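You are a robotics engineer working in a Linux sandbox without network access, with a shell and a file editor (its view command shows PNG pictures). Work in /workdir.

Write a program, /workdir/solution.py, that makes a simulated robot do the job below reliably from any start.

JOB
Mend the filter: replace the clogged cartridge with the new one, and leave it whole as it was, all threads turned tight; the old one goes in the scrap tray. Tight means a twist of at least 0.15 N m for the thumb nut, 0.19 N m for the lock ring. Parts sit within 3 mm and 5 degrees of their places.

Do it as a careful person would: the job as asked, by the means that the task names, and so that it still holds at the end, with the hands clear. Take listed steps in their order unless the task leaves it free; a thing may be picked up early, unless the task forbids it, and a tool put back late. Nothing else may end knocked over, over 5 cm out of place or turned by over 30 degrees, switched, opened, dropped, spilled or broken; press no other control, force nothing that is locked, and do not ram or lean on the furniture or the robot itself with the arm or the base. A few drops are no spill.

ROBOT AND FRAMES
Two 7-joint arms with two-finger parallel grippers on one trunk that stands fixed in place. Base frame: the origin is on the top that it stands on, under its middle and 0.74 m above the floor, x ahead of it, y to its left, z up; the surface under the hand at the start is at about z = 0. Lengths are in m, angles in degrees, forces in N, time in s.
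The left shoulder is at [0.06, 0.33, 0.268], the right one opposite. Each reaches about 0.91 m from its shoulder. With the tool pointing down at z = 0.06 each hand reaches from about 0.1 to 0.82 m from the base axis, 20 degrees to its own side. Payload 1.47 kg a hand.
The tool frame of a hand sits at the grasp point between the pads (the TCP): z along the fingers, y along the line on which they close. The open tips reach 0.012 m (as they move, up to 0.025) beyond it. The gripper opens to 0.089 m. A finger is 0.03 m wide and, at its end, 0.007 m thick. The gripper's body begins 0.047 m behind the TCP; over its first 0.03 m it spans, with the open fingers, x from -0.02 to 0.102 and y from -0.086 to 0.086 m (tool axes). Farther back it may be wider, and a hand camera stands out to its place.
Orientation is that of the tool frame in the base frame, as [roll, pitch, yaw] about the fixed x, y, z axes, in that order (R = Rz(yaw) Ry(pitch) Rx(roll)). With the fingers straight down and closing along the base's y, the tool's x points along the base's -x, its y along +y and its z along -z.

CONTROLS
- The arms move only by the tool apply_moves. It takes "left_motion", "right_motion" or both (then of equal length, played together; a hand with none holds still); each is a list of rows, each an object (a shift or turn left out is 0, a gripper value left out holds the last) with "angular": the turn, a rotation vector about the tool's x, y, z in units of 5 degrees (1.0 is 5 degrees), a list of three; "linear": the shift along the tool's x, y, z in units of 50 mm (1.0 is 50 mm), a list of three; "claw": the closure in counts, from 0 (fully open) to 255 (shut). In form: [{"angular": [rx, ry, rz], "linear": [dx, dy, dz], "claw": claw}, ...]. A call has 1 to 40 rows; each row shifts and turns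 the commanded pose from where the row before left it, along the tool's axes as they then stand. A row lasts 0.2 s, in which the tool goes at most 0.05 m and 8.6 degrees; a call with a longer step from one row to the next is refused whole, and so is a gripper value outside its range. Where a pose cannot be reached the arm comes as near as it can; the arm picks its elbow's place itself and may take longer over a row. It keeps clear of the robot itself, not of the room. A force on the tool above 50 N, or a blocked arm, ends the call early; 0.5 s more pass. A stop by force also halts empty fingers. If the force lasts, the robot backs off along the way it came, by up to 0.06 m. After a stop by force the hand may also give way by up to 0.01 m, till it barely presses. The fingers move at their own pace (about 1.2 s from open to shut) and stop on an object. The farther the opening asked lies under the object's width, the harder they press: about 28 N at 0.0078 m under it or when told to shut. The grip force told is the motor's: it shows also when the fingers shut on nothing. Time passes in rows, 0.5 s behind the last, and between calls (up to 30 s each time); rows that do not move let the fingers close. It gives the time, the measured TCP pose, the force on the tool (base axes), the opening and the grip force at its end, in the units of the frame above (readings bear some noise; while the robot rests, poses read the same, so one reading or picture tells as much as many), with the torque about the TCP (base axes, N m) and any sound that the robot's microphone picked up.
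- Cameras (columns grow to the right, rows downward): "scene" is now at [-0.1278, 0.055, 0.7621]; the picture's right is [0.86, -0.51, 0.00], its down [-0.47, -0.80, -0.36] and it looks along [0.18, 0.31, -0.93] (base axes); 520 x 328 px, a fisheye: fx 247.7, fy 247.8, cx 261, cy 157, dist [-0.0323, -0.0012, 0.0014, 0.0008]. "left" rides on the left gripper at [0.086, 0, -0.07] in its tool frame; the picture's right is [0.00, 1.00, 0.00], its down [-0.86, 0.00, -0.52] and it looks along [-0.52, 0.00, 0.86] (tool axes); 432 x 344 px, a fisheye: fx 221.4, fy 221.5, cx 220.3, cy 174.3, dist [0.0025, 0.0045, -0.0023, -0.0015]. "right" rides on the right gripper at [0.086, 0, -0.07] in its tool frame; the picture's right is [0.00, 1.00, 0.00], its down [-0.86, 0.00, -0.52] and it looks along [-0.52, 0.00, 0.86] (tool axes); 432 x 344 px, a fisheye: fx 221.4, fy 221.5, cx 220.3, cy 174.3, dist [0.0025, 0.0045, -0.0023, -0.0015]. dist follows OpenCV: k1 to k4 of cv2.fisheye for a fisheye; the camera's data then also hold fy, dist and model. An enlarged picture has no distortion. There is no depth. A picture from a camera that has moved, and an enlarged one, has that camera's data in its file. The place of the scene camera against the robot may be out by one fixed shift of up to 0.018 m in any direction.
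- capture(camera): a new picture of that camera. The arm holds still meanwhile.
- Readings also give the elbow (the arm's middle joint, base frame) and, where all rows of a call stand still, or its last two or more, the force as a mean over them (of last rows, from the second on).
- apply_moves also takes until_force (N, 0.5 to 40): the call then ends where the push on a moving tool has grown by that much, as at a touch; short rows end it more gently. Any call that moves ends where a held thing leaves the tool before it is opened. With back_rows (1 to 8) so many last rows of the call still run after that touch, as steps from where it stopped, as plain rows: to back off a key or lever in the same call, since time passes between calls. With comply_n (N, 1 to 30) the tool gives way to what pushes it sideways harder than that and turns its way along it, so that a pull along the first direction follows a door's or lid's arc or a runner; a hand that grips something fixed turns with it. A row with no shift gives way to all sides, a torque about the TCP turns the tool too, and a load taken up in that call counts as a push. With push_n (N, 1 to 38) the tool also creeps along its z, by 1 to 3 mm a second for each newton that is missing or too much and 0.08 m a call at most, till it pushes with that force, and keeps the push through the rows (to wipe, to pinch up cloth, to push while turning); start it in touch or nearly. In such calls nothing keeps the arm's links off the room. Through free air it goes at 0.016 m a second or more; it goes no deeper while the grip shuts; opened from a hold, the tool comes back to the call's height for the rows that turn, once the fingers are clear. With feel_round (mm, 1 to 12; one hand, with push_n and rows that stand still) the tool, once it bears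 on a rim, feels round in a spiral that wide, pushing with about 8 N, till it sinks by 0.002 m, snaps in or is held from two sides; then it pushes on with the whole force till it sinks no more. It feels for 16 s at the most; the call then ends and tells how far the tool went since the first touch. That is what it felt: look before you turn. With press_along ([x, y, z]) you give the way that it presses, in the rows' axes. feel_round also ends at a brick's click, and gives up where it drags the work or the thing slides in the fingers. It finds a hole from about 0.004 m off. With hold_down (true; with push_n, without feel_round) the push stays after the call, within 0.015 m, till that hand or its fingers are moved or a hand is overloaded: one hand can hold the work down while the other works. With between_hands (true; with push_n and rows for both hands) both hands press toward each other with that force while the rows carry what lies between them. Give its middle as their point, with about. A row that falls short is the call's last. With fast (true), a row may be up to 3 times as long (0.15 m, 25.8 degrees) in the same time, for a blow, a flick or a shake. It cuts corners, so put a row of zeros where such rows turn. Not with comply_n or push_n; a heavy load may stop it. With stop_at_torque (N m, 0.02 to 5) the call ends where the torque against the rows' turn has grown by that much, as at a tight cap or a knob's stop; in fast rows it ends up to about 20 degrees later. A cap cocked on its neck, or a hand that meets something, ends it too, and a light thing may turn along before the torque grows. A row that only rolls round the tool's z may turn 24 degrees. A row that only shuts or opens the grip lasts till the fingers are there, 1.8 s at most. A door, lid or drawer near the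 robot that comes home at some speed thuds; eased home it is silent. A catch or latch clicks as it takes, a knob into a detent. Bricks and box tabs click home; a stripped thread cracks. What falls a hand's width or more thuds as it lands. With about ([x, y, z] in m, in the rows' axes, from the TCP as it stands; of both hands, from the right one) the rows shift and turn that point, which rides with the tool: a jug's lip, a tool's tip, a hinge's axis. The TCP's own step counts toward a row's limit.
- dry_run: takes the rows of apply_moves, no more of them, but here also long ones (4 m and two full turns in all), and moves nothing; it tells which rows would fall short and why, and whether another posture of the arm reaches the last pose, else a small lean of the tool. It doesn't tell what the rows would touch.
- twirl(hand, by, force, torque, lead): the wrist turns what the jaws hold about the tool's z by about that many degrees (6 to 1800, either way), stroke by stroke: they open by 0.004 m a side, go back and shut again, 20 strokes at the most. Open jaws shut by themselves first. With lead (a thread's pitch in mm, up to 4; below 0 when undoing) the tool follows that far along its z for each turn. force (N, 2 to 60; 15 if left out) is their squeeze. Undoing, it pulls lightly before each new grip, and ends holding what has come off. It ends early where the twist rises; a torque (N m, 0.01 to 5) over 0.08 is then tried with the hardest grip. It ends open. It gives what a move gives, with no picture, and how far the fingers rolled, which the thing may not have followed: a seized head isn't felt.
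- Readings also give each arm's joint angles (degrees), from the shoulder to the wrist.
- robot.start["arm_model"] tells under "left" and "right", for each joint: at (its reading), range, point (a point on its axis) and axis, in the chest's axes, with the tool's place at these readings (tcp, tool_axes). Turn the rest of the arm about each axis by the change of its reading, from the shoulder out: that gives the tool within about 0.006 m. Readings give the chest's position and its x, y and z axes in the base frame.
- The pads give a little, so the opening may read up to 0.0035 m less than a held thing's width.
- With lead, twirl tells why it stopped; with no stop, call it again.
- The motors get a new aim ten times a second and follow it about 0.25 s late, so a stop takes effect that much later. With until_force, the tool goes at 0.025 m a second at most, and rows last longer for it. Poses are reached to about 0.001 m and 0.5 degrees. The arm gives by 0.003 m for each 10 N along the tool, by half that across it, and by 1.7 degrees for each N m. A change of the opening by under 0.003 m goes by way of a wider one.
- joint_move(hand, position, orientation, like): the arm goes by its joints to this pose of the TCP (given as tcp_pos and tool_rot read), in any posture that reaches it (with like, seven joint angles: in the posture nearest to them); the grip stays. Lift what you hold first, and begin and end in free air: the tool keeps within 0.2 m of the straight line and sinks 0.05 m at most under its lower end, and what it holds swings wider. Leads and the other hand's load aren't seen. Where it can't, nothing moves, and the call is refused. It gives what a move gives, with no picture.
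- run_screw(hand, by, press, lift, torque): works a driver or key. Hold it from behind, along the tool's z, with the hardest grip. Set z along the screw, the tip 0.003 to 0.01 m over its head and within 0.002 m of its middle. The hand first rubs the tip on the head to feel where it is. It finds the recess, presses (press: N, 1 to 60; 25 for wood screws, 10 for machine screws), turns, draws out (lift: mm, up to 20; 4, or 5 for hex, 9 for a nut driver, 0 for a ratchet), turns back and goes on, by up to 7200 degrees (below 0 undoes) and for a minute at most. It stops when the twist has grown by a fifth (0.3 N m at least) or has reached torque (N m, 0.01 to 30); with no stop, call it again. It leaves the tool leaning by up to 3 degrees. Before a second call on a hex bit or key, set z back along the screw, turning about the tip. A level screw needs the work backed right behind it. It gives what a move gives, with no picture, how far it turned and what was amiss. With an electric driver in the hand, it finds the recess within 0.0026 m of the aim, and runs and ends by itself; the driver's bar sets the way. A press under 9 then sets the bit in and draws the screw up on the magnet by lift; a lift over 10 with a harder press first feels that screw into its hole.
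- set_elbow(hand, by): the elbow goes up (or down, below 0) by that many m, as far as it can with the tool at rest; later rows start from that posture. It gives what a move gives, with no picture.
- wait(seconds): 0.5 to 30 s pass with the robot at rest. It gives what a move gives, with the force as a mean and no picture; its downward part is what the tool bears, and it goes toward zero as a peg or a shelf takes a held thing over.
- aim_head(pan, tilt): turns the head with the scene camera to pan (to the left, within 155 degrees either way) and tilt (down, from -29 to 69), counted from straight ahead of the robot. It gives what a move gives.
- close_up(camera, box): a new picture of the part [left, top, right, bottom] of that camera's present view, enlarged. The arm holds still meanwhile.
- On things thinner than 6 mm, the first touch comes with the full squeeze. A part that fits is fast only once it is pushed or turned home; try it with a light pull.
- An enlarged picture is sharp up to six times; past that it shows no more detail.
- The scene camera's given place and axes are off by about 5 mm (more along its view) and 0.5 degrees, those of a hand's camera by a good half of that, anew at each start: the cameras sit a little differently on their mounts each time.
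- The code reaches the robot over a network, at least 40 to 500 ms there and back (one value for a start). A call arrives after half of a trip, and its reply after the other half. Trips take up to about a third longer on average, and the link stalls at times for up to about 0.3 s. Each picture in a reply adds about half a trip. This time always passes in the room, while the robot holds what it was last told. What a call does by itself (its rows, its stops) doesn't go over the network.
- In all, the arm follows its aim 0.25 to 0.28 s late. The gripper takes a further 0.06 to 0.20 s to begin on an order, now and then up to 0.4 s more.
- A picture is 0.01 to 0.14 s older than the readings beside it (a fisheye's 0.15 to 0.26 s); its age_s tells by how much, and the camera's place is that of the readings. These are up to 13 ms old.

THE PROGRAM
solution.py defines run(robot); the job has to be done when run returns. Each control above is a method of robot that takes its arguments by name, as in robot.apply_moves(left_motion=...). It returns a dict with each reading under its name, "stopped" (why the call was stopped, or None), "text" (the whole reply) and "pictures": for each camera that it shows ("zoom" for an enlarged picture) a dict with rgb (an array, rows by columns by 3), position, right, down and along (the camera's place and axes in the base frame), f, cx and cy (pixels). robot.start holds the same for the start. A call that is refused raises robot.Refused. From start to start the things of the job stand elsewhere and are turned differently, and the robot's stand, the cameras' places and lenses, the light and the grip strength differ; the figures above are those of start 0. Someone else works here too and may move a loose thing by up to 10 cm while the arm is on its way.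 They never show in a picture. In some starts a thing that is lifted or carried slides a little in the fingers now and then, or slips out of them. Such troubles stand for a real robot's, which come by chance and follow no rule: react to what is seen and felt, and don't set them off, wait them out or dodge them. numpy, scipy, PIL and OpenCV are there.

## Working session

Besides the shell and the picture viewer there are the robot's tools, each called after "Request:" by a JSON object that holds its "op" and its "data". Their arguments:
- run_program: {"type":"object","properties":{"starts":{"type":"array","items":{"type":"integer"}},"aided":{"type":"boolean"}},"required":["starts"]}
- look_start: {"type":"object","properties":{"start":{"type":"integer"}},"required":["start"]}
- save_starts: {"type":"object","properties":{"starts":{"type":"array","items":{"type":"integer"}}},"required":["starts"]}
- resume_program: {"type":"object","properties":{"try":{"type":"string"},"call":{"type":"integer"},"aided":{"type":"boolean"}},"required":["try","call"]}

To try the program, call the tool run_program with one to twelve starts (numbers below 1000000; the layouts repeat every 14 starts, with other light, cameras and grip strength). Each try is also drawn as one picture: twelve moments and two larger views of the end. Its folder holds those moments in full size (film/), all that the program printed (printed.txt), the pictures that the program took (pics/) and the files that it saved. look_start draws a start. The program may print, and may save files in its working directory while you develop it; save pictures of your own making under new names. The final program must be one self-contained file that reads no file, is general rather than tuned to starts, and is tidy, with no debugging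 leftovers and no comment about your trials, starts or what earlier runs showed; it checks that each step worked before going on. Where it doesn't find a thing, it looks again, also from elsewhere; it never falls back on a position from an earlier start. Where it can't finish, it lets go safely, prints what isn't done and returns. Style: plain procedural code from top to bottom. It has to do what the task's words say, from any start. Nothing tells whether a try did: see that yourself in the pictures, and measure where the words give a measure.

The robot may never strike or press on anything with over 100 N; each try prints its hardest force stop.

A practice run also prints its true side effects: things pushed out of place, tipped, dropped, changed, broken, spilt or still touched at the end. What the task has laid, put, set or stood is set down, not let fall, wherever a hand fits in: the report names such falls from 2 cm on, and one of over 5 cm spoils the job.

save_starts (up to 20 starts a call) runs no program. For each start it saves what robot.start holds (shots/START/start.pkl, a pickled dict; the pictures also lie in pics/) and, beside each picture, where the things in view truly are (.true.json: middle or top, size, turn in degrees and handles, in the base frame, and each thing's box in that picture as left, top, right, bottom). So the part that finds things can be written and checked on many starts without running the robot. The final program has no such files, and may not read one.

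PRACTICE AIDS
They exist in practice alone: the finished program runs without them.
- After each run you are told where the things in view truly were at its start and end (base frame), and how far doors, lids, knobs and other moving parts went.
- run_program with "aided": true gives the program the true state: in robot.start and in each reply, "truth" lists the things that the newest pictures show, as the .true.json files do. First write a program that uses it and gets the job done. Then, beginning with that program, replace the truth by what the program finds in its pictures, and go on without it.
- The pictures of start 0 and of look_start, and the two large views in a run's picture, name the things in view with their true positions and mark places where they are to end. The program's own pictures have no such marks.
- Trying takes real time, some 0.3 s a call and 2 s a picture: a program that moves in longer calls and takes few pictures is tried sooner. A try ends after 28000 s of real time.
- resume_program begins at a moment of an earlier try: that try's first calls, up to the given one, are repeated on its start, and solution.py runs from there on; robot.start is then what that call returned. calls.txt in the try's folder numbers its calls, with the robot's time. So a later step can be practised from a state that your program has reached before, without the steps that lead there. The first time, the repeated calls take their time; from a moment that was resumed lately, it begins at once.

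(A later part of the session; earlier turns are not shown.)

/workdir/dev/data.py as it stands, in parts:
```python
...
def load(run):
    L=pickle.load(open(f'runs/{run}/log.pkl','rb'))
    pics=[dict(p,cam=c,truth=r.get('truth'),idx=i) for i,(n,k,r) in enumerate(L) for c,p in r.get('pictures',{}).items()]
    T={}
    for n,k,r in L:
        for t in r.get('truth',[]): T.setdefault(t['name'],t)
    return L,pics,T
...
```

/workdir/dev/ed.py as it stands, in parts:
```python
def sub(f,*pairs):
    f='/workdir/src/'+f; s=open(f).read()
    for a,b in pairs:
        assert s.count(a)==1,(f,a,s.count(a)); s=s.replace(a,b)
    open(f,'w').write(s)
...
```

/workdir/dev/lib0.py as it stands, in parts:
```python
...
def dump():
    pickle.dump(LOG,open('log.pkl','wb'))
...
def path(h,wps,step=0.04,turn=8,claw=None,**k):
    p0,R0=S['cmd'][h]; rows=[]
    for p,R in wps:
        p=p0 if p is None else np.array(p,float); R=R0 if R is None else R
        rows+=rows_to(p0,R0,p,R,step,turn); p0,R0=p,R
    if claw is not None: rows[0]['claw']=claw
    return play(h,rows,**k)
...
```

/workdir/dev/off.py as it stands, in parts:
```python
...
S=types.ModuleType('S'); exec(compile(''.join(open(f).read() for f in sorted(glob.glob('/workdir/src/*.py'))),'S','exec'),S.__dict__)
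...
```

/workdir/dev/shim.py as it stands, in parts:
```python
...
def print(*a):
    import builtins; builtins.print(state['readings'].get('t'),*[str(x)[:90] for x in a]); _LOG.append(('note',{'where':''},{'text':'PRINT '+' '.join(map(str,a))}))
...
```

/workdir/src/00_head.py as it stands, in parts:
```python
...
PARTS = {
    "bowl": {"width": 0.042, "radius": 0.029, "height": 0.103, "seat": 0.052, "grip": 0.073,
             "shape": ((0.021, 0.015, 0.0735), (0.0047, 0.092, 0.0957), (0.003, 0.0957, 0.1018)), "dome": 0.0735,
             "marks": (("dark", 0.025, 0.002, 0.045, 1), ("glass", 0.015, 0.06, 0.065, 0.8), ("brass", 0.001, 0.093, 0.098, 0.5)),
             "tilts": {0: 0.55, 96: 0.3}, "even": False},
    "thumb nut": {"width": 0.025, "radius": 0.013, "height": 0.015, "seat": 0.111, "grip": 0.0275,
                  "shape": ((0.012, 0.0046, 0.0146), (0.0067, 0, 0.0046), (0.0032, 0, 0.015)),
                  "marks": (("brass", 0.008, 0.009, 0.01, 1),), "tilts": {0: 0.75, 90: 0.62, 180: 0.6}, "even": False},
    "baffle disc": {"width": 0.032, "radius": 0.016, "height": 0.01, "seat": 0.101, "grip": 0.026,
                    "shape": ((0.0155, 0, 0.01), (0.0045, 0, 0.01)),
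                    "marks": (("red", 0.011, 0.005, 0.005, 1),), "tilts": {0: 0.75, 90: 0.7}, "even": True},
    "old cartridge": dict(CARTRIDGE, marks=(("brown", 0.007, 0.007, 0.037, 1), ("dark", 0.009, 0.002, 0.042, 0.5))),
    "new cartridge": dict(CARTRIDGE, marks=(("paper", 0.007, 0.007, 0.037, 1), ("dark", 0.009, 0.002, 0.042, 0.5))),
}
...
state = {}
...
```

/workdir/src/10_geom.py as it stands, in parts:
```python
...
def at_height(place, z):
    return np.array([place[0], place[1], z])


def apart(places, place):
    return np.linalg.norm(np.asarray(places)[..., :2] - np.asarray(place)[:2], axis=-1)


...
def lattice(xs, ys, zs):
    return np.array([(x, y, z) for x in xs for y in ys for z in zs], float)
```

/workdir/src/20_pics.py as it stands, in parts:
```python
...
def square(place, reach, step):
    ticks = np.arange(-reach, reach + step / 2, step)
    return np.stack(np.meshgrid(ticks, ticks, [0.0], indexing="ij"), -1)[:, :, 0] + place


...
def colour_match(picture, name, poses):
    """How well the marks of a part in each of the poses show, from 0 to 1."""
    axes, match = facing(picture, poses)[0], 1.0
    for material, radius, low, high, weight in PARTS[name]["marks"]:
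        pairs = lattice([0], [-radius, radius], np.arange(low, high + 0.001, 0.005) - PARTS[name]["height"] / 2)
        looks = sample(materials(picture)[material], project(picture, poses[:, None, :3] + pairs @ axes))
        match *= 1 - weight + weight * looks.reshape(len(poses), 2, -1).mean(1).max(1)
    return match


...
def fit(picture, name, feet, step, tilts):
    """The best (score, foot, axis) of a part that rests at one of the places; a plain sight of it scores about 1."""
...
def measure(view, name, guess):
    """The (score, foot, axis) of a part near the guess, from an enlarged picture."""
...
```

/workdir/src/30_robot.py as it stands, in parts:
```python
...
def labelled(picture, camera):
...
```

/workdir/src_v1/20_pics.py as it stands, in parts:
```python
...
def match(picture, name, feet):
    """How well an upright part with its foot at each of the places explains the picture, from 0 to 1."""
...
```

```bash
cd /workdir && cat src/60_work.py
```

```text
# ---------------------------------------------------------------- handling parts

def load_pose(foot, heading):
    """The pose that puts the held part's foot at a place."""
    axes = tool_axes(heading, state["lean"])
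    return foot - axes @ state["hold"], axes


def held_foot(hand):
    place, axes = pose(hand)
    return place + axes @ state["hold"]


def note_hold(hand, name, foot, lean, width):
    """While a part is held, its foot counts in the tool's axes, and its axis and turn count from the hand's heading."""
    place, axes = pose(hand)
    state.update(held=name, tried=[], lean=lean, width=width, hold=(foot - place) @ axes * [1, 0, 1])
    note_turn(name, -heading_of(hand))


def note_turn(name, angle):
    state["turned"][name] += angle
    state["axes"][name] = turn_z(angle) @ state["axes"][name]


def note_tipping(name):
    """If leaning the hand over tips the fallen part up, count the part as it will then be set down."""
    axis, now = state["axes"][name], tool_axes(0, state["lean"])
    ends = (1, -1) if PARTS[name]["even"] else (1,)
    lean, tipped = max(((lean, end * tool_axes(0, lean) @ (axis @ now)) for lean in LEANS for end in ends), key=lambda way: way[1][2])
    if tipped[2] > 0.93 or (axis[2] < -0.9 and tipped[2] > -0.2):
        state["hold"] += middle_height(name, axis) * now[2] - middle_height(name, tipped) * tool_axes(0, lean)[2]
        state["lean"], state["axes"][name] = lean, tipped


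def approach(hand, name, goal):
    """Bring the hand over a part, following it if it has fallen or was moved; gives the heading and the lean."""
    searched = None
    for attempt in range(6):
        hidden = False
        if state["lost"] == name:
            search(hand, name)
            hidden = searched is not None and apart(searched, state["places"][name]) < 0.005
            searched = state["places"][name]
        foot, axis = state["places"][name], state["axes"][name]
        heading, lean = plan_grip(hand, name, goal)
        state["tried"].append((foot, heading, lean))
        travel(hand, *hover_pose(name, foot, heading, lean))
        set_opening(hand, grip_width(name, heading) + 0.02)
        seen = (foot, axis) if hidden else inspect(hand, name, foot)
        if seen is None:
            state["lost"] = name
        elif in_filter(name):
            return heading, lean
        else:
            state["places"][name], state["axes"][name] = seen
            agreement = abs(seen[1] @ axis) if PARTS[name]["even"] else seen[1] @ axis
            if agreement > 0.99 or attempt > 2:
                return heading, lean
    raise Setback(f"the {name} is not where it seemed to be")


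def over_rod(name):
    """The place of a part's foot just before it goes on the rod; the ring hangs down from the bowl."""
    return at_height(state["filter"], ROD_TOP + (0.018 if name == "bowl" else 0.006))


def lift_clear(hand):
    """Draw the held part up, off the rod if it sits on it; if it resists, set it back."""
    name, (place, axes), foot = state["held"], state["aim"][hand], held_foot(hand)
    on_rod = apart(foot, state["filter"]) < 0.02
    stopped = None
    if on_rod and name == "bowl":
        # The twist rolls the ring, which the flange takes along, out of the mouth of its thread.
        stopped = move(hand, [(place + 0.003 * UP, axes), (place + 0.012 * UP, turn_z(30) @ axes)], 0.002, 2, until_force=20)
    rise = (over_rod(name)[2] if on_rod else 0.005) + SLIDE - foot[2]
    stopped = stopped or move_to_height(hand, place[2] + rise, step=0.005, until_force=15)
    check(None, "lifting")
    if stopped:
        move_to_height(hand, place[2], step=0.002, until_force=4)
        let_go(hand)
        raise Setback(f"the {name} resists being lifted")


def take(hand, name, goal=None):
    if state["held"] == name:
        return
    heading, lean = approach(hand, name, goal)
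    foot, width = state["places"][name], grip_width(name, heading)
    spot = grip_spot(name, foot, heading, lean, obstacles_for(hand, foot))
    reach = settle if in_filter(name) else move_to
    check(reach(hand, *grip_pose(name, spot, heading, lean), step=0.005, until_force=6), f"reaching for the {name}")
    set_opening(hand, width - 0.009)
    if not holds(hand, width):
        set_opening(hand, width + 0.02)
        raise Setback(f"the fingers did not get hold of the {name}")
    note_hold(hand, name, foot, lean, width)
    state["sure hold"] = name == "old cartridge" or not (fallen(name) or apart(spot, foot) > 0.006)
    lift_clear(hand)
    if needs_tipping(name):
        note_tipping(name)


def let_go(hand):
    """Open the fingers and rise off the part."""
    name, foot, heading = state["held"], held_foot(hand), heading_of(hand)
    state["held"], state["tried"], state["places"][name] = None, [], foot
    note_turn(name, heading)
    set_opening(hand, state["width"] + 0.018)
    check(move_to(hand, *hover_pose(name, foot, heading, state["lean"]), step=0.012), f"leaving the {name}")


def is_clear(hand, spot, ground):
    """Whether the hand's camera shows bare ground on its side of a spot."""
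    patch = spot + lattice([0.012, 0.02, 0.028], [-0.016, 0, 0.016], [0]) @ turn_z(heading_of(hand)).T
    view = look(hand)
    return sample(materials(view)[ground], project(view, patch)).mean() > 0.5


def set_down(hand, spot, ground):
    """Set the held part down by touch and see how it has come to rest."""
    name = state["held"]
    heading = plan_heading(hand, name, spot, state["lean"])
    if heading is None:
        raise Setback(f"the hand has no room to set the {name} down")
    state["tried"].append((spot, heading, state["lean"]))
    travel(hand, *load_pose(spot + 0.065 * UP, heading))
    if state["lean"] < 20 and not is_clear(hand, spot, ground):
        raise Setback(f"the place for the {name} is not as it was")
    touched = move_to(hand, *load_pose(spot + 0.02 * UP, heading), step=0.005, until_force=4) \
        or move_to(hand, *load_pose(spot - 0.015 * UP, heading), step=0.002, until_force=3)
    check(None if touched else "nothing is under it", f"setting the {name} down")
    let_go(hand)
    state["places"][name][2] = spot[2]
    seen = inspect(hand, name, state["places"][name])
    if seen is None:
        state["lost"] = name
        raise Setback(f"the {name} is not where it was set down")
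    state["places"][name], state["axes"][name] = seen


def set_on_bench(hand):
    set_down(hand, plan_spot(hand, state["held"]), "bench")


def set_aside(hand, name):
    """Stand a part upright on free bench; a fallen one comes up by a quarter turn at a time."""
    for _ in range(5):
        take(hand, name)
        set_on_bench(hand)
        if not fallen(name):
            return
    raise Setback(f"the {name} does not stay upright")


def fetch(hand, name, goal):
    """Take a part in a grip that suits the goal, by way of the bench if need be."""
    for _ in range(6):
        take(hand, name, goal)
        if state["sure hold"] and state["lean"] < 20 and plan_heading(hand, name, goal, state["lean"]) is not None:
            return
        set_on_bench(hand)
    raise Setback(f"the {name} cannot be had in a good grip")


def scrap_old_cartridge(hand):
    name = "old cartridge"
    find_tray(hand)
    spot = at_height(state["tray"][0], TRAY_FLOOR)
    fetch(hand, name, spot)
    set_down(hand, spot, "red")
    find_tray(hand)
    if not in_tray(state["places"][name]):
        state["lost"] = name
        raise Setback("the old cartridge is not in the tray")


def slip_on(hand, heading):
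    """Lower the held part over the rod to its seat, feeling for the hole if it catches."""
    name = state["held"]
    depth = seat(name)[2]
    travel(hand, *load_pose(over_rod(name) + SLIDE * UP, heading))
    settle(hand, *load_pose(over_rod(name), heading), step=0.005, until_force=4)
    for _ in range(4):
        check(None, "lowering")
        move_to_height(hand, state["aim"][hand][0][2] + depth - 0.003 - held_foot(hand)[2], step=0.003, until_force=4)
        check(None, "lowering")
        short = held_foot(hand)[2] - depth
        if short < 0.0025 or (short < SLIDE and sits_right(hand, name)):
            return
        play(hand, [{}] * 5, push_n=8, feel_round=3, press_along=(-UP @ pose(hand)[1]).tolist())
        anchor(hand)
    lift_clear(hand)
    set_on_bench(hand)
    raise Setback(f"the {name} does not go over the rod")


def sits_right(hand, name):
    seen = inspect(hand, name, seat(name))
    return seen is not None and apart(seen[0], state["filter"]) < 0.002 and seen[1][2] > 0.9


def put_in(hand, name):
    fetch(hand, name, seat(name))
    slip_on(hand, plan_heading(hand, name, seat(name), state["lean"], -state["turned"][name], margin=-0.01))
    let_go(hand)
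    state["places"][name] = seat(name)
    if not sits_right(hand, name):
        raise Setback(f"the {name} does not sit right")


# ---------------------------------------------------------------- threads

def thread_height(name):
    return THREADS[name]["grip"] + thread_rise(name)


def arc(start, end, lean, low, high, pace):
    count = int(abs(end - start) / pace) + 2
    return [axis_pose(heading, lean, z) for heading, z in np.linspace([start, low], [end, high], count)]


def stroke(hand, name, stance, way, pace, twist):
    """Swing back, grip the ring or nut and turn it once (way 1 undoes); gives the angle and the reason of a stop."""
    thread, (lean, middle, half), z = THREADS[name], stance, thread_height(name)
    start, end = middle - way * half, middle + way * half
    set_opening(hand, thread["width"] + 0.011)
    swing = arc(middle + wrap(heading_of(hand) - middle), start, lean, z, z, thread["pace"] + 2)
    check(move(hand, swing, turn=thread["pace"] + 2.5) or move(hand, swing[-1:]), "swinging back")
    set_opening(hand, 0)
    if not holds(hand, thread["width"]):
        raise Setback(f"the fingers did not get hold of the {name}")
    rise = way * 2 * half / 360 * thread["pitch"] - (0.0006 if way < 0 else 0)
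    stopped = move(hand, arc(start, end, lean, z, z + rise, pace)[1:], turn=pace + 2, stop_at_torque=twist)
    turned = wrap(heading_of(hand) - middle) + way * half
    state["undone"][name] += turned
    return abs(turned), stopped


def is_free(hand):
    """Try the held ring or nut with a light pull."""
    before = pose(hand)[0][2]
    stopped = move_to_height(hand, state["aim"][hand][0][2] + 0.005, step=0.001, until_force=7)
    return not stopped and pose(hand)[0][2] - before > 0.0035


def unscrew(hand, name, stance):
    """Undo stroke by stroke; True with the part held just above its thread, False if the arm should start afresh."""
    thread, postures = THREADS[name], []
    while state["undone"][name] < 2 * thread["length"]:
        check(stroke(hand, name, stance, 1, thread["pace"], 4 * thread["twist"])[1], f"undoing the {name}")
        if state["undone"][name] > thread["length"] and is_free(hand):
            state["undone"][name] = thread["length"]
            return True
        postures.append(reading(hand, "joint angles"))
        if abs(postures[-1] - postures[0]).max() > 10:
            return False
    raise RuntimeError(f"the {name} does not come free")


def screw_down(hand, name, stance):
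    """Do up stroke by stroke; True once the twist is met twice in a row, False if the arm should start afresh."""
    thread, postures, met = THREADS[name], [], False
    while state["undone"][name] > -thread["length"]:
        pace = 2 if met else 4 if state["undone"][name] < 2 * stance[2] + 60 else thread["pace"]
        turned, stopped = stroke(hand, name, stance, -1, pace, thread["twist"])
        if met and stopped and turned < 20:
            if state["undone"][name] > 360:
                unscrew(hand, name, stance)
                raise Setback(f"the {name} jams before it is home")
            stroke(hand, name, (*stance[:2], min(thread["nip"] / 2, stance[2])), -1, 3, 4 * thread["twist"])
            state["undone"][name] = 0
            return True
        met = bool(stopped)
        if not met:
            postures.append(reading(hand, "joint angles"))
            if abs(postures[-1] - postures[0]).max() > 10:
                return False
    raise RuntimeError(f"the {name} does not get tight")


def reach_nut(hand):
    """Put the open fingers beside the nut; gives the lean, the middle heading and the stroke to each side."""
    middle = outward_at(hand, state["filter"])
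    set_opening(hand, THREADS["thumb nut"]["width"] + 0.018)
    travel(hand, *hover_pose("thumb nut", seat("thumb nut"), middle))
    check(settle(hand, *axis_pose(middle, 0, thread_height("thumb nut")), step=0.005, until_force=6), "reaching for the nut")
    return 0, middle, NUT_STROKE


def undo_nut(hand):
    name = "thumb nut"
    if in_filter(name):
        while not unscrew(hand, name, reach_nut(hand)):
            pass
        note_hold(hand, name, at_height(state["filter"], pose(hand)[0][2] - PARTS[name]["grip"]), 0, PARTS[name]["width"])
        lift_clear(hand)
    set_aside(hand, name)


def do_up_nut(hand):
    name = "thumb nut"
    while not screw_down(hand, name, reach_nut(hand)):
        pass
    set_opening(hand, PARTS[name]["width"] + 0.018)
    move_to(hand, *hover_pose(name, seat(name), heading_of(hand)), step=0.012)
    if not sits_right(hand, name):
        raise Setback("the thumb nut is not home")


def reach_ring(hand):
    """Put the open fingers beside the ring; gives the lean, the middle heading and the stroke to each side."""
    z = thread_height("lock ring")
    for lean, bend, middle, half in plan_ring_strokes(hand)[:24:3]:
        entry = ring_entry(middle, lean)
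        try:
            travel(hand, *entry[0], bend)
        except Setback:
            continue
        if in_reach(hand, entry + arc(middle, middle - half, lean, z, z, 12) + arc(middle - half, middle + half, lean, z, z, 12)):
            set_opening(hand, THREADS["lock ring"]["width"] + 0.016)
            check(move(hand, entry[1:-1]), "nearing the ring")
            check(move(hand, [axis_pose(middle, lean, z)], step=0.005, until_force=8), "reaching for the ring")
            return lean, middle, half
    raise Setback("the arm cannot get at the lock ring")


def leave_ring(hand, stance):
    lean, middle, _ = stance
    z = thread_height("lock ring")
    if pose(hand)[0][2] > z + 0.003:
        move_to_height(hand, z, step=0.001, until_force=3)
    set_opening(hand, THREADS["lock ring"]["width"] + 0.016)
    back = arc(middle + wrap(heading_of(hand) - middle), middle, lean, z, z, 7)
    check(move(hand, back + ring_entry(middle, lean)[-2::-1]), "leaving the ring")


def work_ring(hand, turning):
    done = False
    while not done:
        stance = reach_ring(hand)
        try:
            done = turning(hand, "lock ring", stance)
        finally:
            leave_ring(hand, stance)


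def take_off_bowl(hand):
    if in_filter("bowl"):
        work_ring(hand, unscrew)
    set_aside(hand, "bowl")


# ---------------------------------------------------------------- the job

def prepare(robot):
    arms = {hand: {name: np.array(value, float) for name, value in robot.start["arm_model"][hand].items()} for hand in HANDS}
    for arm in arms.values():
        arm["axis"] /= np.linalg.norm(arm["axis"], axis=1, keepdims=True)
    state.clear()
    state.update({"robot": robot, "readings": dict(robot.start), "arms": arms, "chest": np.array(robot.start["chest position"]),
                  "aim": {}, "bench colour": {}, "camera shift": {hand: np.zeros(3) for hand in HANDS},
                  "room": mast(), "held": None, "lost": None, "tried": [], "axes": dict.fromkeys(PARTS, UP),
                  "turned": dict.fromkeys(PARTS, 0.0), "undone": dict.fromkeys(THREADS, 0.0)})
    for hand in HANDS:
        anchor(hand)


def withdraw(hand):
    """Set down what is held, on free bench or else right below, and take the hand away."""
    if state["held"]:
        with suppress(Setback, state["robot"].Refused):
            set_on_bench(hand)
    with suppress(Setback, state["robot"].Refused):
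        if state["held"]:
            move_to_height(hand, 0.02, step=0.003, until_force=3)
            let_go(hand)
        set_opening(hand, reading(hand, "gripper_width") + 0.015)
        park(hand)


def persist(step, *arguments):
    for _ in range(9):
        try:
            return step(state["hand"], *arguments)
        except Setback as setback:
            print(f"Trying again: {setback}.")
    return step(state["hand"], *arguments)


def run(robot):
    steps = [("measure the filter", find_axis),
             ("take off the lock ring and the bowl", take_off_bowl),
             ("measure the rod", refine_axis),
             ("take off the thumb nut", undo_nut),
             ("take off the baffle disc", set_aside, "baffle disc"),
             ("scrap the old cartridge", scrap_old_cartridge),
             ("put in the new cartridge", put_in, "new cartridge"),
             ("put the baffle disc back", put_in, "baffle disc"),
             ("put the thumb nut back", put_in, "thumb nut"),
             ("tighten the thumb nut", do_up_nut),
             ("put the bowl back", put_in, "bowl"),
             ("tighten the lock ring", work_ring, screw_down),
             ("clear the hands", park)]
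    prepare(robot)
    try:
        survey([labelled(picture, camera) for camera, picture in robot.start["pictures"].items()])
        while steps:
            persist(*steps[0][1:])
            steps.pop(0)
        print("The filter is mended.")
    except (Setback, RuntimeError, robot.Refused) as trouble:
        print(f"Giving up: {trouble}. Not done: {', '.join(step[0] for step in steps)}.")
        if "hand" in state:
            withdraw(state["hand"])
```

```bash
cd /workdir && cat dev/ed.py dev/shim.py dev/e13.py dev/off.py dev/t_bowl.py; ls runs | tail -30; nproc
```

```text
def sub(f,*pairs):
    f='/workdir/src/'+f; s=open(f).read()
    for a,b in pairs:
        assert s.count(a)==1,(f,a,s.count(a)); s=s.replace(a,b)
    open(f,'w').write(s)
def fn(f,name,text):
    import re
    f='/workdir/src/'+f; s=open(f).read(); a=s.index('def '+name+'(')
    m=re.search(r'\n\n\n(def |# ---|class )',s[a:]); b=a+m.start() if m else len(s)-1
    s=s[:a]+text.strip('\n')+s[b:] if text else s[:a-3]+s[b:]
    open(f,'w').write(s)


import pickle as _pk, sys as _sys, traceback as _tb
_LOG=[]; _call=call; _run=run; _measure=measure
def _where():
    f=_sys._getframe(2); n=[]
    while f and f.f_code.co_name not in ('run','persist'): n.append(f.f_code.co_name); f=f.f_back
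    return '/'.join(n[::-1])
def call(control,**k):
    try: r=_call(control,**k)
    except Exception as e:
        _LOG.append(('note',{'where':_where()},{'text':'REFUSED '+str(e)})); raise
    _LOG.append((control,dict(k,where=_where()),r)); return r
def measure(view,name,guess,*a,**k):
    r=_measure(view,name,guess,*a,**k)
    _LOG.append(('note',{'where':_where()},{'text':f'measure {name} guess {np.round(guess,4)} -> {np.round(r[1],4)} axis {r[0]:.2f} {r[2].round(2)} {state["filter"].round(4)} shift {state["camera shift"]["left"].round(4)}'})); return r
def print(*a):
    import builtins; builtins.print(state['readings'].get('t'),*[str(x)[:90] for x in a]); _LOG.append(('note',{'where':''},{'text':'PRINT '+' '.join(map(str,a))}))
def run(robot):
    _LOG.append(('start',{'where':''},robot.start))
    try: _run(robot)
    finally: _pk.dump(_LOG,open('log.pkl','wb'))
_persist=persist; _survey=survey; _prepare=prepare; _N=[0]; _RES=None
def persist(step,*a):
    _N[0]+=1
    if _RES and _N[0]<_RES['n']: return
    import copy
    _LOG.append(('note',{'where':'','state':copy.deepcopy({k:v for k,v in state.items() if k not in('robot','readings')}),'n':_N[0]},{'text':f'STEP {_N[0]} {step.__name__} {[x for x in a if isinstance(x,str)]}'}))
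    return _persist(step,*a)
def survey(p):
    if not _RES: _survey(p)
def prepare(robot):
    if not _RES: return _prepare(robot)
    state.update(_RES['state'],robot=robot,readings={}); call('wait',seconds=0.5); robot.start['pictures']={}

_clear=is_clear
def is_clear(hand,spot,ground):
    r=_clear(hand,spot,ground); v=labelled(_LOG[-1][2]['pictures'][hand],hand)
    patch = spot + lattice([0.012, 0.02, 0.028], [-0.016, 0, 0.016], [0]) @ turn_z(heading_of(hand)).T
    _LOG.append(('note',{'where':''},{'text':f'clear {ground} {sample(materials(v)[ground],project(v,patch)).mean():.2f} {(sample(log_colours(v),project(v,patch)).mean(0)-state["bench colour"][hand]).round(2)}'})); return r
_mj=move_joints
def move_joints(hand,postures,place,axes):
    f=_sys._getframe(1)
    if f.f_locals.get('room',1)<0.005 or len(postures)>2: _LOG.append(('note',{'where':''},{'text':f'ROOM {f.f_locals["room"]:.3f} {len(postures)} {_where()[-40:]} {place.round(2)} {reading(hand,"joint angles").round()}>{postures[-1].round()}'}))
    return _mj(hand,postures,place,axes)

_travel=travel; _PLAN={}; _rng=np.random.default_rng()
for _n in _rng.choice(['bowl','thumb nut','baffle disc','old cartridge','new cartridge'],2,replace=False,p=[.27,.27,.07,.12,.27]):
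    _PLAN[str(_n)]=int(_rng.choice({'bowl':[2,11],'thumb nut':[4,9],'baffle disc':[5,8],'old cartridge':[6],'new cartridge':[7]}[_n]))
def travel(hand,place,axes,bend=1):
    name=state['held']
    if name and _PLAN.get(name)==_N[0]:
        del _PLAN[name]
        p,ax=state['aim'][hand]; z=max(p[2],place[2]); p=at_height(p,z); u=_rng.uniform(.3,.8) if _N[0]<7 else _rng.uniform(.1,.7)
        rows=rows_through(hand,[(p,ax),(p+u*(at_height(place,z)-p),ax)],.02,8)
        rows[-1]['claw']=int((1-(state['width']+.004)/WIDEST)*255)
        play(hand,rows+[dict(rows[-1]),{},{}]); set_opening(hand,state['width']-.009); anchor(hand); print('INJECT',name,_N[0])
    return _travel(hand,place,axes,bend)
import sys,os,glob; sys.path.insert(0,'/workdir/dev')
from data import *
import types
S=types.ModuleType('S'); exec(compile(''.join(open(f).read() for f in sorted(glob.glob('/workdir/src/*.py'))),'S','exec'),S.__dict__)
def at(run,step=None,t=None):
    L=pickle.load(open(f'/workdir/runs/{run}/log.pkl','rb')); rd={}
    for n,k,r in L:
        if n!='note':
            if t is not None and r.get('t',0)>t: break
            rd.update(r)
        if 'state' in k:
            S.state.clear(); S.state.update(k['state'])
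            if k['n']==step: break
    S.state['readings']=rd
    return L
if os.environ.get('X'): exec(os.environ['X'],S.__dict__)
from t_fit import *
from collections import defaultdict
ims=[]; O=defaultdict(list)
for d in D:
    t=d['truth']; n=d['name']
    if n not in sys.argv[1:] and len(sys.argv)>1 or not t or d['kind'] not in('near','far'): continue
    S.state['bench colour']=d['bench']; p=dict(d['pic']); T=dict(S.PARTS[n]['tilts']); R=[]
    for k in T:
        S.PARTS[n]['tilts']={k:T[k]}; R.append(S.fit(p,n,S.square(S.at_height(t["centre"],0),10*(s:=max(.001,S.PARTS[n]["height"]/60)),s),s))
    S.PARTS[n]['tilts']=T
    k=int(np.argmin([abs(tl-t["tilt"]%(180 if S.PARTS[n]["even"] else 999)) for tl in T])); f=R[k]
    q=[r[0] for r,u in zip(R,T.values())]; ratio=max(x for i,x in enumerate(q) if i!=k)/q[k]
    O[n,list(T)[k]].append((f[0],ratio,S.apart(f[1],t['centre'])*1000))
    if t['tilt']>45 and n=='bowl' and d['run']=='20': ims.append(draw(p,'bowl',f[1]+S.middle_height('bowl',f[2])*S.UP,f[2]))
for k,v in O.items():
    v=np.array(v); print(k,len(v),'score',np.sort(v[:,0])[:4].round(2),np.median(v[:,0]).round(2),'ratio',np.sort(v[:,1])[-4:].round(2),'err',np.sort(v[:,2])[-4:].round(1))
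show([cv2.resize(i,(250,250),interpolation=cv2.INTER_AREA) for i in ims],4)
022_start16
022_start17
022_start19
022_start20
022_start22
022_start23
022_start24
022_start27
023_start28
023_start31
023_start34
023_start35
023_start36
023_start39
024_start42
024_start43
024_start45
024_start48
024_start49
024_start50
024_start53
024_start54
025_start56
025_start57
025_start59
025_start60
025_start62
025_start63
025_start66
025_start67
2
```

```bash
cd /workdir && cat dev/t_grip.py dev/t_way.py dev/mkresume.py dev/trace.py dev/notes.py; ls dev; ls shots | wc -l
```

```text
from t_fit import *
done=set()
for d in D:
    t=d['truth']; name=d['name']
    if d['kind']!='far' or not t or (d['run'],name) in done or name=='old cartridge' and 0: continue
    done.add((d['run'],name)); at('022_start'+d['run'],step=list(S.PARTS).index(name)+3); st=S.state
    st.update(axes=dict.fromkeys(S.PARTS,S.UP),lost=None,held=None,tried=[]); t0=time.time()
    sc,foot,ax=S.fit(dict(d['pic']),name,S.square(S.at_height(t['centre'],0),.01,.001),.001,S.PARTS[name]["tilts"]); st['places'][name]=foot; st['axes'][name]=ax
    if not S.needs_tipping(name): continue
    o=f"{d['run']} {name[:5]} {foot[:2].round(2)} t{t['tilt']}"
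    try:
      for i in range(4):
        h,l=S.plan_grip('left',name,None); o+=f' | lean {l}'
        st.update(width=S.grip_width(name,h),held=name,lean=l,hold=np.zeros(3)); S.note_turn(name,-h); S.note_tipping(name); l=st['lean']
        sp=S.plan_spot('left',name); h=S.plan_heading('left',name,sp,l); o+=f'>{l} {sp[:2].round(2)}'
        S.note_turn(name,h); a=st['axes'][name]; st['held']=None; st['places'][name]=sp
        if a[2]>.8: break
        if S.lying(name): st['axes'][name]=S.tilted(90,S.bearing(a))
    except S.Setback as e: o+=' '+str(e)[:22]
    print(o,f'{time.time()-t0:.0f}s')
import sys,time; sys.path.insert(0,'/workdir/dev')
from off import *
for run in sys.argv[1:]:
    L=at(run,step=2); st=S.state; st.update(axes=dict.fromkeys(S.PARTS,S.UP),lost=None,held=None,tried=[]); t0=time.time()
    lean,bend,mid,half=S.plan_ring_strokes('left')[0]; e=S.ring_entry(mid,lean)[0]
    w=S.plan_ways('left',*e,bend)[0]; f=lambda w:f'{w[0]:.3f} {w[1]:.2f} {w[3]:.2f} {w[2][1][:4].round() if len(w[2])>2 else ""}'
    o=f'{run} {lean,bend,mid,half} in {f(w)}'
    st['readings']['left_joint angles']=S.natural_posture('left',*e,bend); st['aim']['left']=e
    h=S.plan_heading('left','bowl',S.seat('bowl'),0,mid)
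    o+=' | out '+f(S.plan_ways('left',*S.hover_pose('bowl',S.seat('bowl'),h),1)[0])+' | park '+f(S.plan_ways('left',np.array([.28,.3,.35]),S.tool_axes(-110),1)[0])
    print(o,f'{time.time()-t0:.0f}s')
import sys,pickle,zlib,base64,os
L=pickle.load(open(f'runs/{sys.argv[1]}/log.pkl','rb')); c=0
for n,k,r in L:
    c+=n not in('note','start') or r.get('text','').startswith('REFUSED')
    if k.get('n')==int(sys.argv[2]):
        os.system('./build.sh'); b=base64.b64encode(zlib.compress(pickle.dumps({'n':k['n'],'state':k['state']})))
        open('solution.py','a').write(f'import zlib as _z,base64 as _b\n_RES=_pk.loads(_z.decompress(_b.b64decode({b!r})))\n'); print('call',c,r['text'],'t',t); break
    t=r.get('t',locals().get('t'))
import sys,pickle,numpy as np
# usage: trace.py run [t0 t1] [things]
L=pickle.load(open(f'runs/{sys.argv[1]}/log.pkl','rb'))
t0,t1=(float(sys.argv[2]),float(sys.argv[3])) if len(sys.argv)>3 else (0,1e9)
names=sys.argv[4:]; t=0; h='left'; c=0; last={}
for i,(n,k,r) in enumerate(L):
    t=r.get('t',t); c+=n not in('note','start')
    if not t0<=t<=t1: continue
    w='/'.join(x for x in k['where'].split('/')[1:] if x not in('play','move'))[-34:]
    if n=='note': print('    ',r['text'][:200]); continue
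    if n in('capture','close_up','wait') and not names: continue
    o=f'{c} {t:.0f} {w}'
    if h+'_tcp_pos' in r:
        f=lambda v,m=1,d=0:','.join(f'{x*m:.{d}f}' for x in v)
        o+=f" p{f(r[h+'_tcp_pos'],1000,1)} y{r[h+'_tool_rot'][2]:.0f} F{f(r[h+'_ft_force'])} Tz{r[h+'_wrist_torque'][2]:.2f} w{r[h+'_gripper_width']*1000:.1f}"
        if 'J' in names: o+=' J'+f(r[h+'_joint angles'])
    if n=='dry_run': o+=' '+r['text'][:200]
    if r.get('stopped'): o+=' STOP '+r['stopped'].replace('stopped in ','').replace(' (left hand)','').replace('the force on the tool changed by as much as was asked','touch').split(';')[0][:90]
    if 'out of reach' in r['text']: o+=' OOR'
    for x in r['text'].split('\n'):
        if 'sound' in x or 'heard' in x: o+=' '+x[:60]
    for x in r.get('truth',[]):
        if x['name'] in names and 'centre' in x:
            s=f" [{x['name'][:6]} {x['centre']} y{x['yaw']} t{x['tilt']}]"
            if last.get(x['name'])!=s: o+=s
            last[x['name']]=s
    if n in('capture','close_up','wait') and '[' not in o: continue
    print(o)
import sys,pickle,re
pat=sys.argv[1]
for run in sys.argv[2:]:
    L=pickle.load(open(f'{run}/log.pkl','rb')); t=0; print('==',run)
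    for n,k,r in L:
        t=r.get('t',t)
        if n=='note' and re.search(pat,r['text']): print(' ',t,r['text'][:170])
col.py
data.py
e1.py
e10.py
e11.py
e12.py
e13.py
e2.py
e3.py
e4.py
e5.py
e6.py
e7.py
e8.py
e9.py
ed.py
events.py
feas.py
last.py
lib0.py
mkresume.py
moved.py
notes.py
off.py
ortho.py
resume_head.py
shim.py
t_bowl.py
t_cal.py
t_cal2.py
t_drift.py
t_fit.py
t_grip.py
t_hand.py
t_lim.py
t_map.py
t_match.py
t_plan.py
t_reg.py
t_reg2.py
t_self.py
t_shape.py
t_shape2.py
t_survey.py
t_tip.py
t_way.py
t_wide.py
tags.py
trace.py
track.py
14
```

```bash
cd /workdir && cat dev/t_fit.py dev/data.py dev/last.py dev/events.py dev/moved.py dev/t_wide.py; df -h /workdir | tail -1; du -sh runs
```

```text
import sys,time; sys.path.insert(0,'/workdir/dev')
from off import *
D=pickle.load(open('pics/drops.pkl','rb')); ims=[]; rng=np.random.default_rng(0)
def draw(p,name,mid,ax):
    im=p['rgb'].copy(); A,a=S.facing(p,np.r_[mid,ax][None]); P,T=S.edge_model(name,round(a[0]))
    for u,v in S.project(p,mid+P@A[0]): cv2.circle(im,(int(round(u)),int(round(v))),1,(0,255,0),-1)
    return im
if __name__=='__main__':
  for name in S.PARTS:
    o=[]; t0=time.time()
    for d in D:
        t=d['truth']
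        if d['kind']!=sys.argv[1] or d['name']!=name or not t: continue
        S.state['bench colour']=d['bench']; p=dict(d['pic']); c=np.array(t['centre'])
        feet=S.square(S.at_height(c[:2]+rng.uniform(-.004,.004,2),0),.01,.001).reshape(-1,3)
        F=[S.fit(p,name,feet,.001,[tl]) for tl in S.PARTS[name]['tilts']]
        k=int(np.argmin([abs(tl-t["tilt"]%(180 if S.PARTS[name]["even"] else 999)) for tl in S.PARTS[name]['tilts']])); f=F[k]
        o.append(f"{d['run']}/{t['tilt']}:{f[0]*100:.0f}>{max(g[0] for g in F if g is not f)*100:.0f} e{S.apart(f[1],c)*1000:.1f}")
        if d["run"] in sys.argv[2:] or name in sys.argv[2:]: ims.append(draw(p,name,f[1]+S.middle_height(name,f[2])*S.UP,f[2])[56:-56,56:-56])
    print(name,f'{(time.time()-t0)/len(o):.1f}s',' | '.join(o))
  if ims: show(ims,5)
import pickle,glob,sys,cv2
sys.path.insert(0,'dev')
import numpy as np
from PIL import Image
np.set_printoptions(precision=4,suppress=True,linewidth=170)
def load(run):
    L=pickle.load(open(f'runs/{run}/log.pkl','rb'))
    pics=[dict(p,cam=c,truth=r.get('truth'),idx=i) for i,(n,k,r) in enumerate(L) for c,p in r.get('pictures',{}).items()]
    T={}
    for n,k,r in L:
        for t in r.get('truth',[]): T.setdefault(t['name'],t)
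    return L,pics,T
def show(ims,cols,name='pics/m.png',scale=1):
    ims=[np.clip(i,0,255).astype('u1') for i in ims]
    ims=[np.dstack([i]*3) if i.ndim==2 else i for i in ims]
    if scale!=1: ims=[cv2.resize(i,None,fx=scale,fy=scale,interpolation=cv2.INTER_AREA) for i in ims]
    h=max(i.shape[0] for i in ims);w=max(i.shape[1] for i in ims)
    M=np.zeros((h*((len(ims)+cols-1)//cols),w*cols,3),'u1')
    for k,i in enumerate(ims): M[h*(k//cols):h*(k//cols)+i.shape[0],w*(k%cols):w*(k%cols)+i.shape[1]]=i
    Image.fromarray(M).save(name)
# usage: last.py scale cols run:t0:t1:cams:max ...
import sys; sys.path.insert(0,'dev')
from data import *
ims=[]
for a in sys.argv[3:]:
    run,t0,t1,cams,mx=a.split(':'); L=pickle.load(open(f'runs/{run}/log.pkl','rb')); t=0; got=[]
    for i,(n,k,r) in enumerate(L):
        t=r.get('t',t)
        for c,p in r.get('pictures',{}).items():
            if float(t0)<=t<=float(t1) and c[0] in cams: got.append((i,t,c,p['rgb']))
    for i,t,c,im in got[:int(mx)]:
        s=float(sys.argv[1])/im.shape[1]; im=cv2.resize(im,None,fx=s,fy=s,interpolation=cv2.INTER_AREA)
        cv2.putText(im,f'{run[9:]} #{i} {t:.0f}',(3,12),0,.4,(255,255,0)); ims.append(im)
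show(ims,int(sys.argv[2]))
# in-hand slides / things moved, from the truth in the logs
import sys,pickle,numpy as np
from scipy.spatial.transform import Rotation as R
W={'filter bowl':.042,'thumb nut':.025,'baffle disc':.032,'cartridge':.026,'clogged cartridge':.026}
for run in sys.argv[1:]:
    L=pickle.load(open(f'{run}/log.pkl','rb')); print('==',run)
    last={}; rel={}; c=0; t=0; P=None
    for n,k,r in L:
        if n=='note':
            c+=r['text'].startswith('REFUSED')
            if r['text'].startswith('PRINT'): print('  ',t,r['text'][6:130])
            continue
        c+=n!='start'; t=r.get('t',t)
        if 'left_tcp_pos' in r: P={h:(np.array(r[h+'_tcp_pos']),R.from_euler('xyz',r[h+'_tool_rot'],degrees=True).as_matrix(),r[h+'_gripper_width'],r[h+'_gripper_force']) for h in('left','right')}
        w='/'.join(x for x in k['where'].split('/') if x not in('play','move'))[-40:]
        names=[x['name'] for x in r.get('truth',[]) if 'centre' in x]
        for x in r.get('truth',[]):
            if 'centre' not in x or names.count(x['name'])>1: continue
            m=x['name']; p=np.array(x['centre'])
            if m not in list(W)+['lock ring','scrap tray','filter leaflet']: continue
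            h=[h for h in P if m in W and abs(P[h][2]-W[m])<.004 and P[h][3]>5 and np.linalg.norm(P[h][0]-p)<.045 and (m!='cartridge' and m!='clogged cartridge' or np.linalg.norm(P[h][0]-p)<.04)]
            if h:
                q=(p-P[h[0]][0])@P[h[0]][1]
                if m in rel and (np.linalg.norm(q-rel[m][0])>.002 or abs(x['tilt']-rel[m][1])>3) and 'stroke' not in w: print(f'   {t} c{c} SLIDE {m} {np.round((q-rel[m][0])*1000,1)} tilt {x["tilt"]} z{p[2]} {w}')
                rel[m]=q,x['tilt']
            else:
                if m in last and np.linalg.norm(p-last[m])>.008 and not (m=='lock ring' and 'filter bowl' in rel): print(f'   {t} c{c} {"FELL" if m in rel else "MOVED"} {m} {last[m]} -> {p} tilt {x["tilt"]} {w}')
                rel.pop(m,None)
            last[m]=p
import sys,pickle,numpy as np
for run in sys.argv[1:]:
    L=pickle.load(open(f'{run}/log.pkl','rb')); t=0; last={}
    for n,k,r in L:
        t=r.get('t',t)
        for x in r.get('truth',[]):
            if 'centre' in x and ('leaflet' in x['name'] or 'tray' in x['name']):
                c=np.array(x['centre']); o=last.get(x['name'])
                if o is not None and np.linalg.norm(c-o[1])>.0025: print(run[5:],x['name'],o[0],t,o[1],c)
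                last[x['name']]=t,c
from t_fit import *
for name in S.PARTS:
    o=[]; t0=time.time()
    for d in D:
        t=d['truth']
        if d['kind']!='wide' or d['name']!=name or not t: continue
        S.state['bench colour']=d['bench']; p=dict(d['pic']); c=np.array(t['centre'])
        feet=S.square(S.at_height(p['tcp'],0),.3,.003).reshape(-1,3)
        m=S.ndimage.maximum_filter(S.materials(p)[S.PARTS[name]['marks'][0][0]],5)*(S.ndimage.maximum_filter(S.materials(p)['dark'],31) if name not in('thumb nut','baffle disc') else 1)
        feet=feet[S.sample(m,S.project(p,(feet+.015*S.UP).reshape(201,201,3))).ravel()>.3]
        near=S.apart(feet,c)<.03
        a=S.fit(p,name,feet[near],.003,S.PARTS[name]['tilts']) if near.any() else (0,c)
        b=S.fit(p,name,feet[~near],.003,S.PARTS[name]['tilts']) if (~near).any() else (0,c)
        o.append(f"{a[0]*100:.0f}>{b[0]*100:.0f}e{S.apart(a[1],c)*1000:.0f}")
    print(name,f'{(time.time()-t0)/len(o):.1f}s',' '.join(x+' |'*(i%3==2) for i,x in enumerate(o)))
/dev/vda        252G  4.9G   77G   6% /
3.4G	runs
```

```bash
cd /workdir && cat > dev/mkset.py <<'EOF'
# all enlarged pictures that measure() took, with the truth
import sys,re; sys.path.insert(0,'/workdir/dev')
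from off import *
TN={'bowl':'filter bowl','thumb nut':'thumb nut','baffle disc':'baffle disc','old cartridge':'clogged cartridge','new cartridge':'cartridge'}
out=[]
for run in sys.argv[1:]:
    L=pickle.load(open(f'{run}/log.pkl','rb')); rd={}; T={}; st=None
    for i,(n,k,r) in enumerate(L):
        if 'state' in k: st=k['state']
        if n!='note':
            rd.update(r)
            for x in r.get('truth',[]):
                if 'centre' in x: T[x['name']]=x
        elif r['text'].startswith('measure ') and L[i-1][0]=='close_up':
            m=re.match(r'measure (.*) guess \[(.*?)\].*shift \[(.*?)\]',r['text']); name=m[1]
            S.state.update(readings=rd); S.state['camera shift']={'left':np.array(m[3].split(),float)}
            p=S.labelled(L[i-1][2]['pictures']['zoom'],'left')
            now=[x for x in L[i-1][2].get('truth',[]) if x['name']==TN[name] and 'centre' in x]
            out.append(dict(run=run[5:],t=rd['t'],name=name,guess=np.array(m[2].split(),float),pic=p,truth=T.get(TN[name]),seen=bool(now),bench=st['bench colour'],where=k['where']))
pickle.dump(out,open('pics/set.pkl','wb')); print(len(out))
EOF
python dev/mkset.py runs/023_* runs/024_* runs/025_*; python - <<'EOF'
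import pickle,collections
D=pickle.load(open('/workdir/pics/set.pkl','rb'))
print(D[5]['truth'],D[5]['where'])
print(collections.Counter((d['name'],d['where'].split('/')[-1],d['seen']) for d in D))
EOF
```

```text
909
{'name': 'baffle disc', 'centre': [0.277, 0.26, 0.106], 'size': [0.032, 0.032, 0.01], 'yaw': -90.0, 'tilt': 0, 'foot_top_z': [0.101, 0.111]} set_aside/take/approach/inspect
Counter({('new cartridge', 'candidates', True): 397, ('thumb nut', 'inspect', True): 143, ('bowl', 'inspect', True): 77, ('new cartridge', 'inspect', True): 72, ('baffle disc', 'inspect', True): 70, ('thumb nut', 'candidates', True): 59, ('old cartridge', 'inspect', True): 38, ('bowl', 'candidates', True): 33, ('old cartridge', 'candidates', True): 9, ('baffle disc', 'candidates', True): 8, ('baffle disc', 'inspect', False): 2, ('new cartridge', 'inspect', False): 1})
```

```bash
cd /workdir && cp -r src src_v2 && python - <<'EOF'
import sys; sys.path.insert(0,'/workdir/dev')
from ed import *
sub('00_head.py',
('(("dark", 0.025, 0.002, 0.045, 1), ("glass", 0.015, 0.06, 0.065, 0.8), ("brass", 0.001, 0.093, 0.098, 0.5))',
 '(("dark", 0, 0.025, 0.002, 0.045, 1), ("glass", 0, 0.015, 0.06, 0.065, 0.8),\n                       ("brass", 0, 0.001, 0.093, 0.098, 0.5))'),
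('(("brass", 0.008, 0.009','(("brass", 0, 0.008, 0.009'),
('(("red", 0.011,','(("red", 0, 0.011,'),
('(("brown", 0.007, 0.007, 0.037, 1), ("dark", 0.009,','(("brown", 0.008, 0.007, 0.007, 0.037, 1), ("dark", 0, 0.009,'),
('(("paper", 0.007, 0.007, 0.037, 1), ("dark", 0.009,','(("paper", 0.008, 0.007, 0.007, 0.037, 1), ("dark", 0, 0.009,'))
sub('20_pics.py',('for material, radius, low, high, weight in','for material, front, side, low, high, weight in'),
('lattice([0], [-radius, radius], np.arange(low, high + 0.001, 0.005)','lattice([front], [-side, side], np.arange(low, high + 0.001, 0.005)'))
EOF
cat > dev/t_set.py <<'EOF'
import sys,time; sys.path.insert(0,'/workdir/dev')
from off import *
from multiprocessing import Pool
D=pickle.load(open('pics/set.pkl','rb'))
E=[dict(d,guess=S.at_height(d['truth']['centre'],0),where='drop',t=0,seen=True) for d in pickle.load(open('pics/drops.pkl','rb')) if d['truth'] and d['kind'] in('near','far')]
D+=E
def one(i):
    d=D[i]; n=d['name']; S.state['bench colour']=d['bench']; p=dict(d['pic']); s=max(.001,S.PARTS[n]['height']/60); feet=S.square(d['guess'],10*s,s)
    R={k:S.fit(p,n,feet,s,{k:v}) for k,v in S.PARTS[n]['tilts'].items()}
    return dict({k:v for k,v in d.items() if k!='pic'},R=R,i=i)
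if __name__=='__main__':
    cv2.setNumThreads(1)
    with Pool(2) as P: O=P.map(one,range(len(D)),8)
    pickle.dump(O,open('pics/set_out.pkl','wb'))
EOF
time OMP_NUM_THREADS=1 OPENBLAS_NUM_THREADS=1 timeout 570 python dev/t_set.py
```

```text
real	4m37.706s
user	8m42.340s
sys	0m19.998s
```

```bash
cd /workdir && cat > dev/t_set2.py <<'EOF'
import sys; sys.path.insert(0,'/workdir/dev')
from off import *
from collections import defaultdict
O=pickle.load(open('pics/set_out.pkl','rb')); G=defaultdict(list)
for d in O:
    t=d['truth']; n=d['name']; c=np.array(t['centre']); s=max(.001,S.PARTS[n]['height']/60)
    there=abs(c-d['guess'])[:2].max()<11*s and abs(t['foot_top_z'][0]-d['guess'][2])<.012
    absent=S.apart(c,d['guess'])>.05 or abs(t['foot_top_z'][0]-d['guess'][2])>.04
    tl=t['tilt']; tl=min(tl,180-tl) if S.PARTS[n]['even'] else tl
    k=min(d['R'],key=lambda k:abs(k-tl))
    if there: G[n,k if abs(k-tl)<10 else 'prop','F' if d['guess'][2]>.02 else 'B'].append(d)
    elif absent: G[n,'absent','F' if d['guess'][2]>.02 else 'B'].append(d)
for key in sorted(G,key=str):
    v=G[key]; o=f'{key} n={len(v)}'
    for k in v[0]['R']:
        s=np.sort([d['R'][k][0] for d in v])
        o+=f' | {k}: '+(f'low {s[:4].round(2)} med {np.median(s):.2f} err {np.sort([S.apart(d["R"][k][1],d["truth"]["centre"])*1000 for d in v])[-3:].round(1)}' if k==key[1] else f'top {s[-3:].round(2)}')
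    print(o)
EOF
python dev/t_set2.py
```

```text
('baffle disc', 'absent', 'B') n=5 | 0: top [0.14 0.17 0.23] | 90: top [0.47 0.56 0.58]
('baffle disc', 'absent', 'F') n=1 | 0: top [0.31] | 90: top [0.52]
('baffle disc', 0, 'B') n=74 | 0: low [0.94 0.94 0.94 0.95] med 1.01 err [2.1 2.1 2.4] | 90: top [0.55 0.56 0.56]
('baffle disc', 0, 'F') n=35 | 0: low [0.48 0.5  0.68 0.95] med 0.99 err [4.8 9.1 9.9] | 90: top [0.59 0.67 0.68]
('bowl', 'absent', 'B') n=17 | 0: top [0.32 0.32 0.32] | 96: top [0.69 0.82 0.91]
('bowl', 0, 'B') n=63 | 0: low [0.87 0.88 0.89 0.9 ] med 0.98 err [1.8 2.  2.1] | 96: top [0.84 0.84 0.92]
('bowl', 0, 'F') n=33 | 0: low [0.8  0.83 0.84 0.84] med 0.94 err [1.6 1.8 2.1] | 96: top [1.   1.02 1.05]
('bowl', 96, 'B') n=24 | 0: top [0.19 0.22 0.24] | 96: low [0.74 0.76 0.8  0.87] med 1.07 err [2.8 3.1 4.1]
('new cartridge', 'absent', 'B') n=265 | 0: top [0.56 0.58 0.59] | 90: top [0.41 0.41 0.45]
('new cartridge', 'prop', 'B') n=46 | 0: top [0.43 0.43 0.43] | 90: top [0.46 0.46 0.47]
('new cartridge', 0, 'B') n=75 | 0: low [0.04 0.05 0.06 0.28] med 1.05 err [ 3.5  9.6 16.9] | 90: top [0.46 0.48 0.54]
('new cartridge', 0, 'F') n=14 | 0: low [0.53 0.97 0.98 1.  ] med 1.01 err [1.  1.  6.9] | 90: top [0.49 0.53 0.55]
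('new cartridge', 90, 'B') n=57 | 0: top [0.39 0.41 0.46] | 90: low [0.51 0.71 0.91 0.95] med 1.07 err [2.5 2.5 2.5]
('old cartridge', 'absent', 'B') n=2 | 0: top [0.11 0.12] | 90: top [0.35 0.37]
('old cartridge', 0, 'B') n=33 | 0: low [0.22 0.89 0.97 0.98] med 1.05 err [2.1 2.6 3. ] | 90: top [0.47 0.48 0.49]
('old cartridge', 0, 'F') n=17 | 0: low [0.98 1.   1.   1.01] med 1.03 err [1.2 1.4 1.5] | 90: top [0.46 0.52 0.55]
('old cartridge', 90, 'B') n=32 | 0: top [0.41 0.42 0.48] | 90: low [0.54 0.77 0.88 0.9 ] med 0.96 err [2.1 2.3 2.9]
('thumb nut', 'absent', 'B') n=44 | 0: top [0.46 0.48 0.48] | 90: top [0.73 0.73 0.78] | 180: top [0.57 0.58 0.59]
('thumb nut', 'absent', 'F') n=3 | 0: top [0.12 0.2  0.22] | 90: top [0.11 0.11 0.33] | 180: top [0.16 0.18 0.25]
('thumb nut', 'prop', 'B') n=18 | 0: top [0.74 0.75 0.91] | 90: top [0.86 0.88 0.9 ] | 180: top [0.54 0.57 0.64]
('thumb nut', 0, 'B') n=58 | 0: low [0.96 0.97 0.99 1.  ] med 1.04 err [1.7 1.8 1.9] | 90: top [0.65 0.66 0.75] | 180: top [0.75 0.75 0.77]
('thumb nut', 0, 'F') n=61 | 0: low [0.96 1.03 1.03 1.04] med 1.06 err [2.5 2.6 2.7] | 90: top [0.7  0.72 0.75] | 180: top [0.65 0.66 0.68]
('thumb nut', 180, 'B') n=31 | 0: top [1.02 1.05 1.05] | 90: top [0.67 0.74 0.75] | 180: low [1.05 1.05 1.06 1.08] med 1.16 err [2.1 2.3 2.4]
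('thumb nut', 90, 'B') n=21 | 0: top [0.59 0.6  0.61] | 90: low [0.9  0.92 0.94 0.95] med 1.03 err [2.1 2.1 5.3] | 180: top [0.49 0.56 0.59]
```

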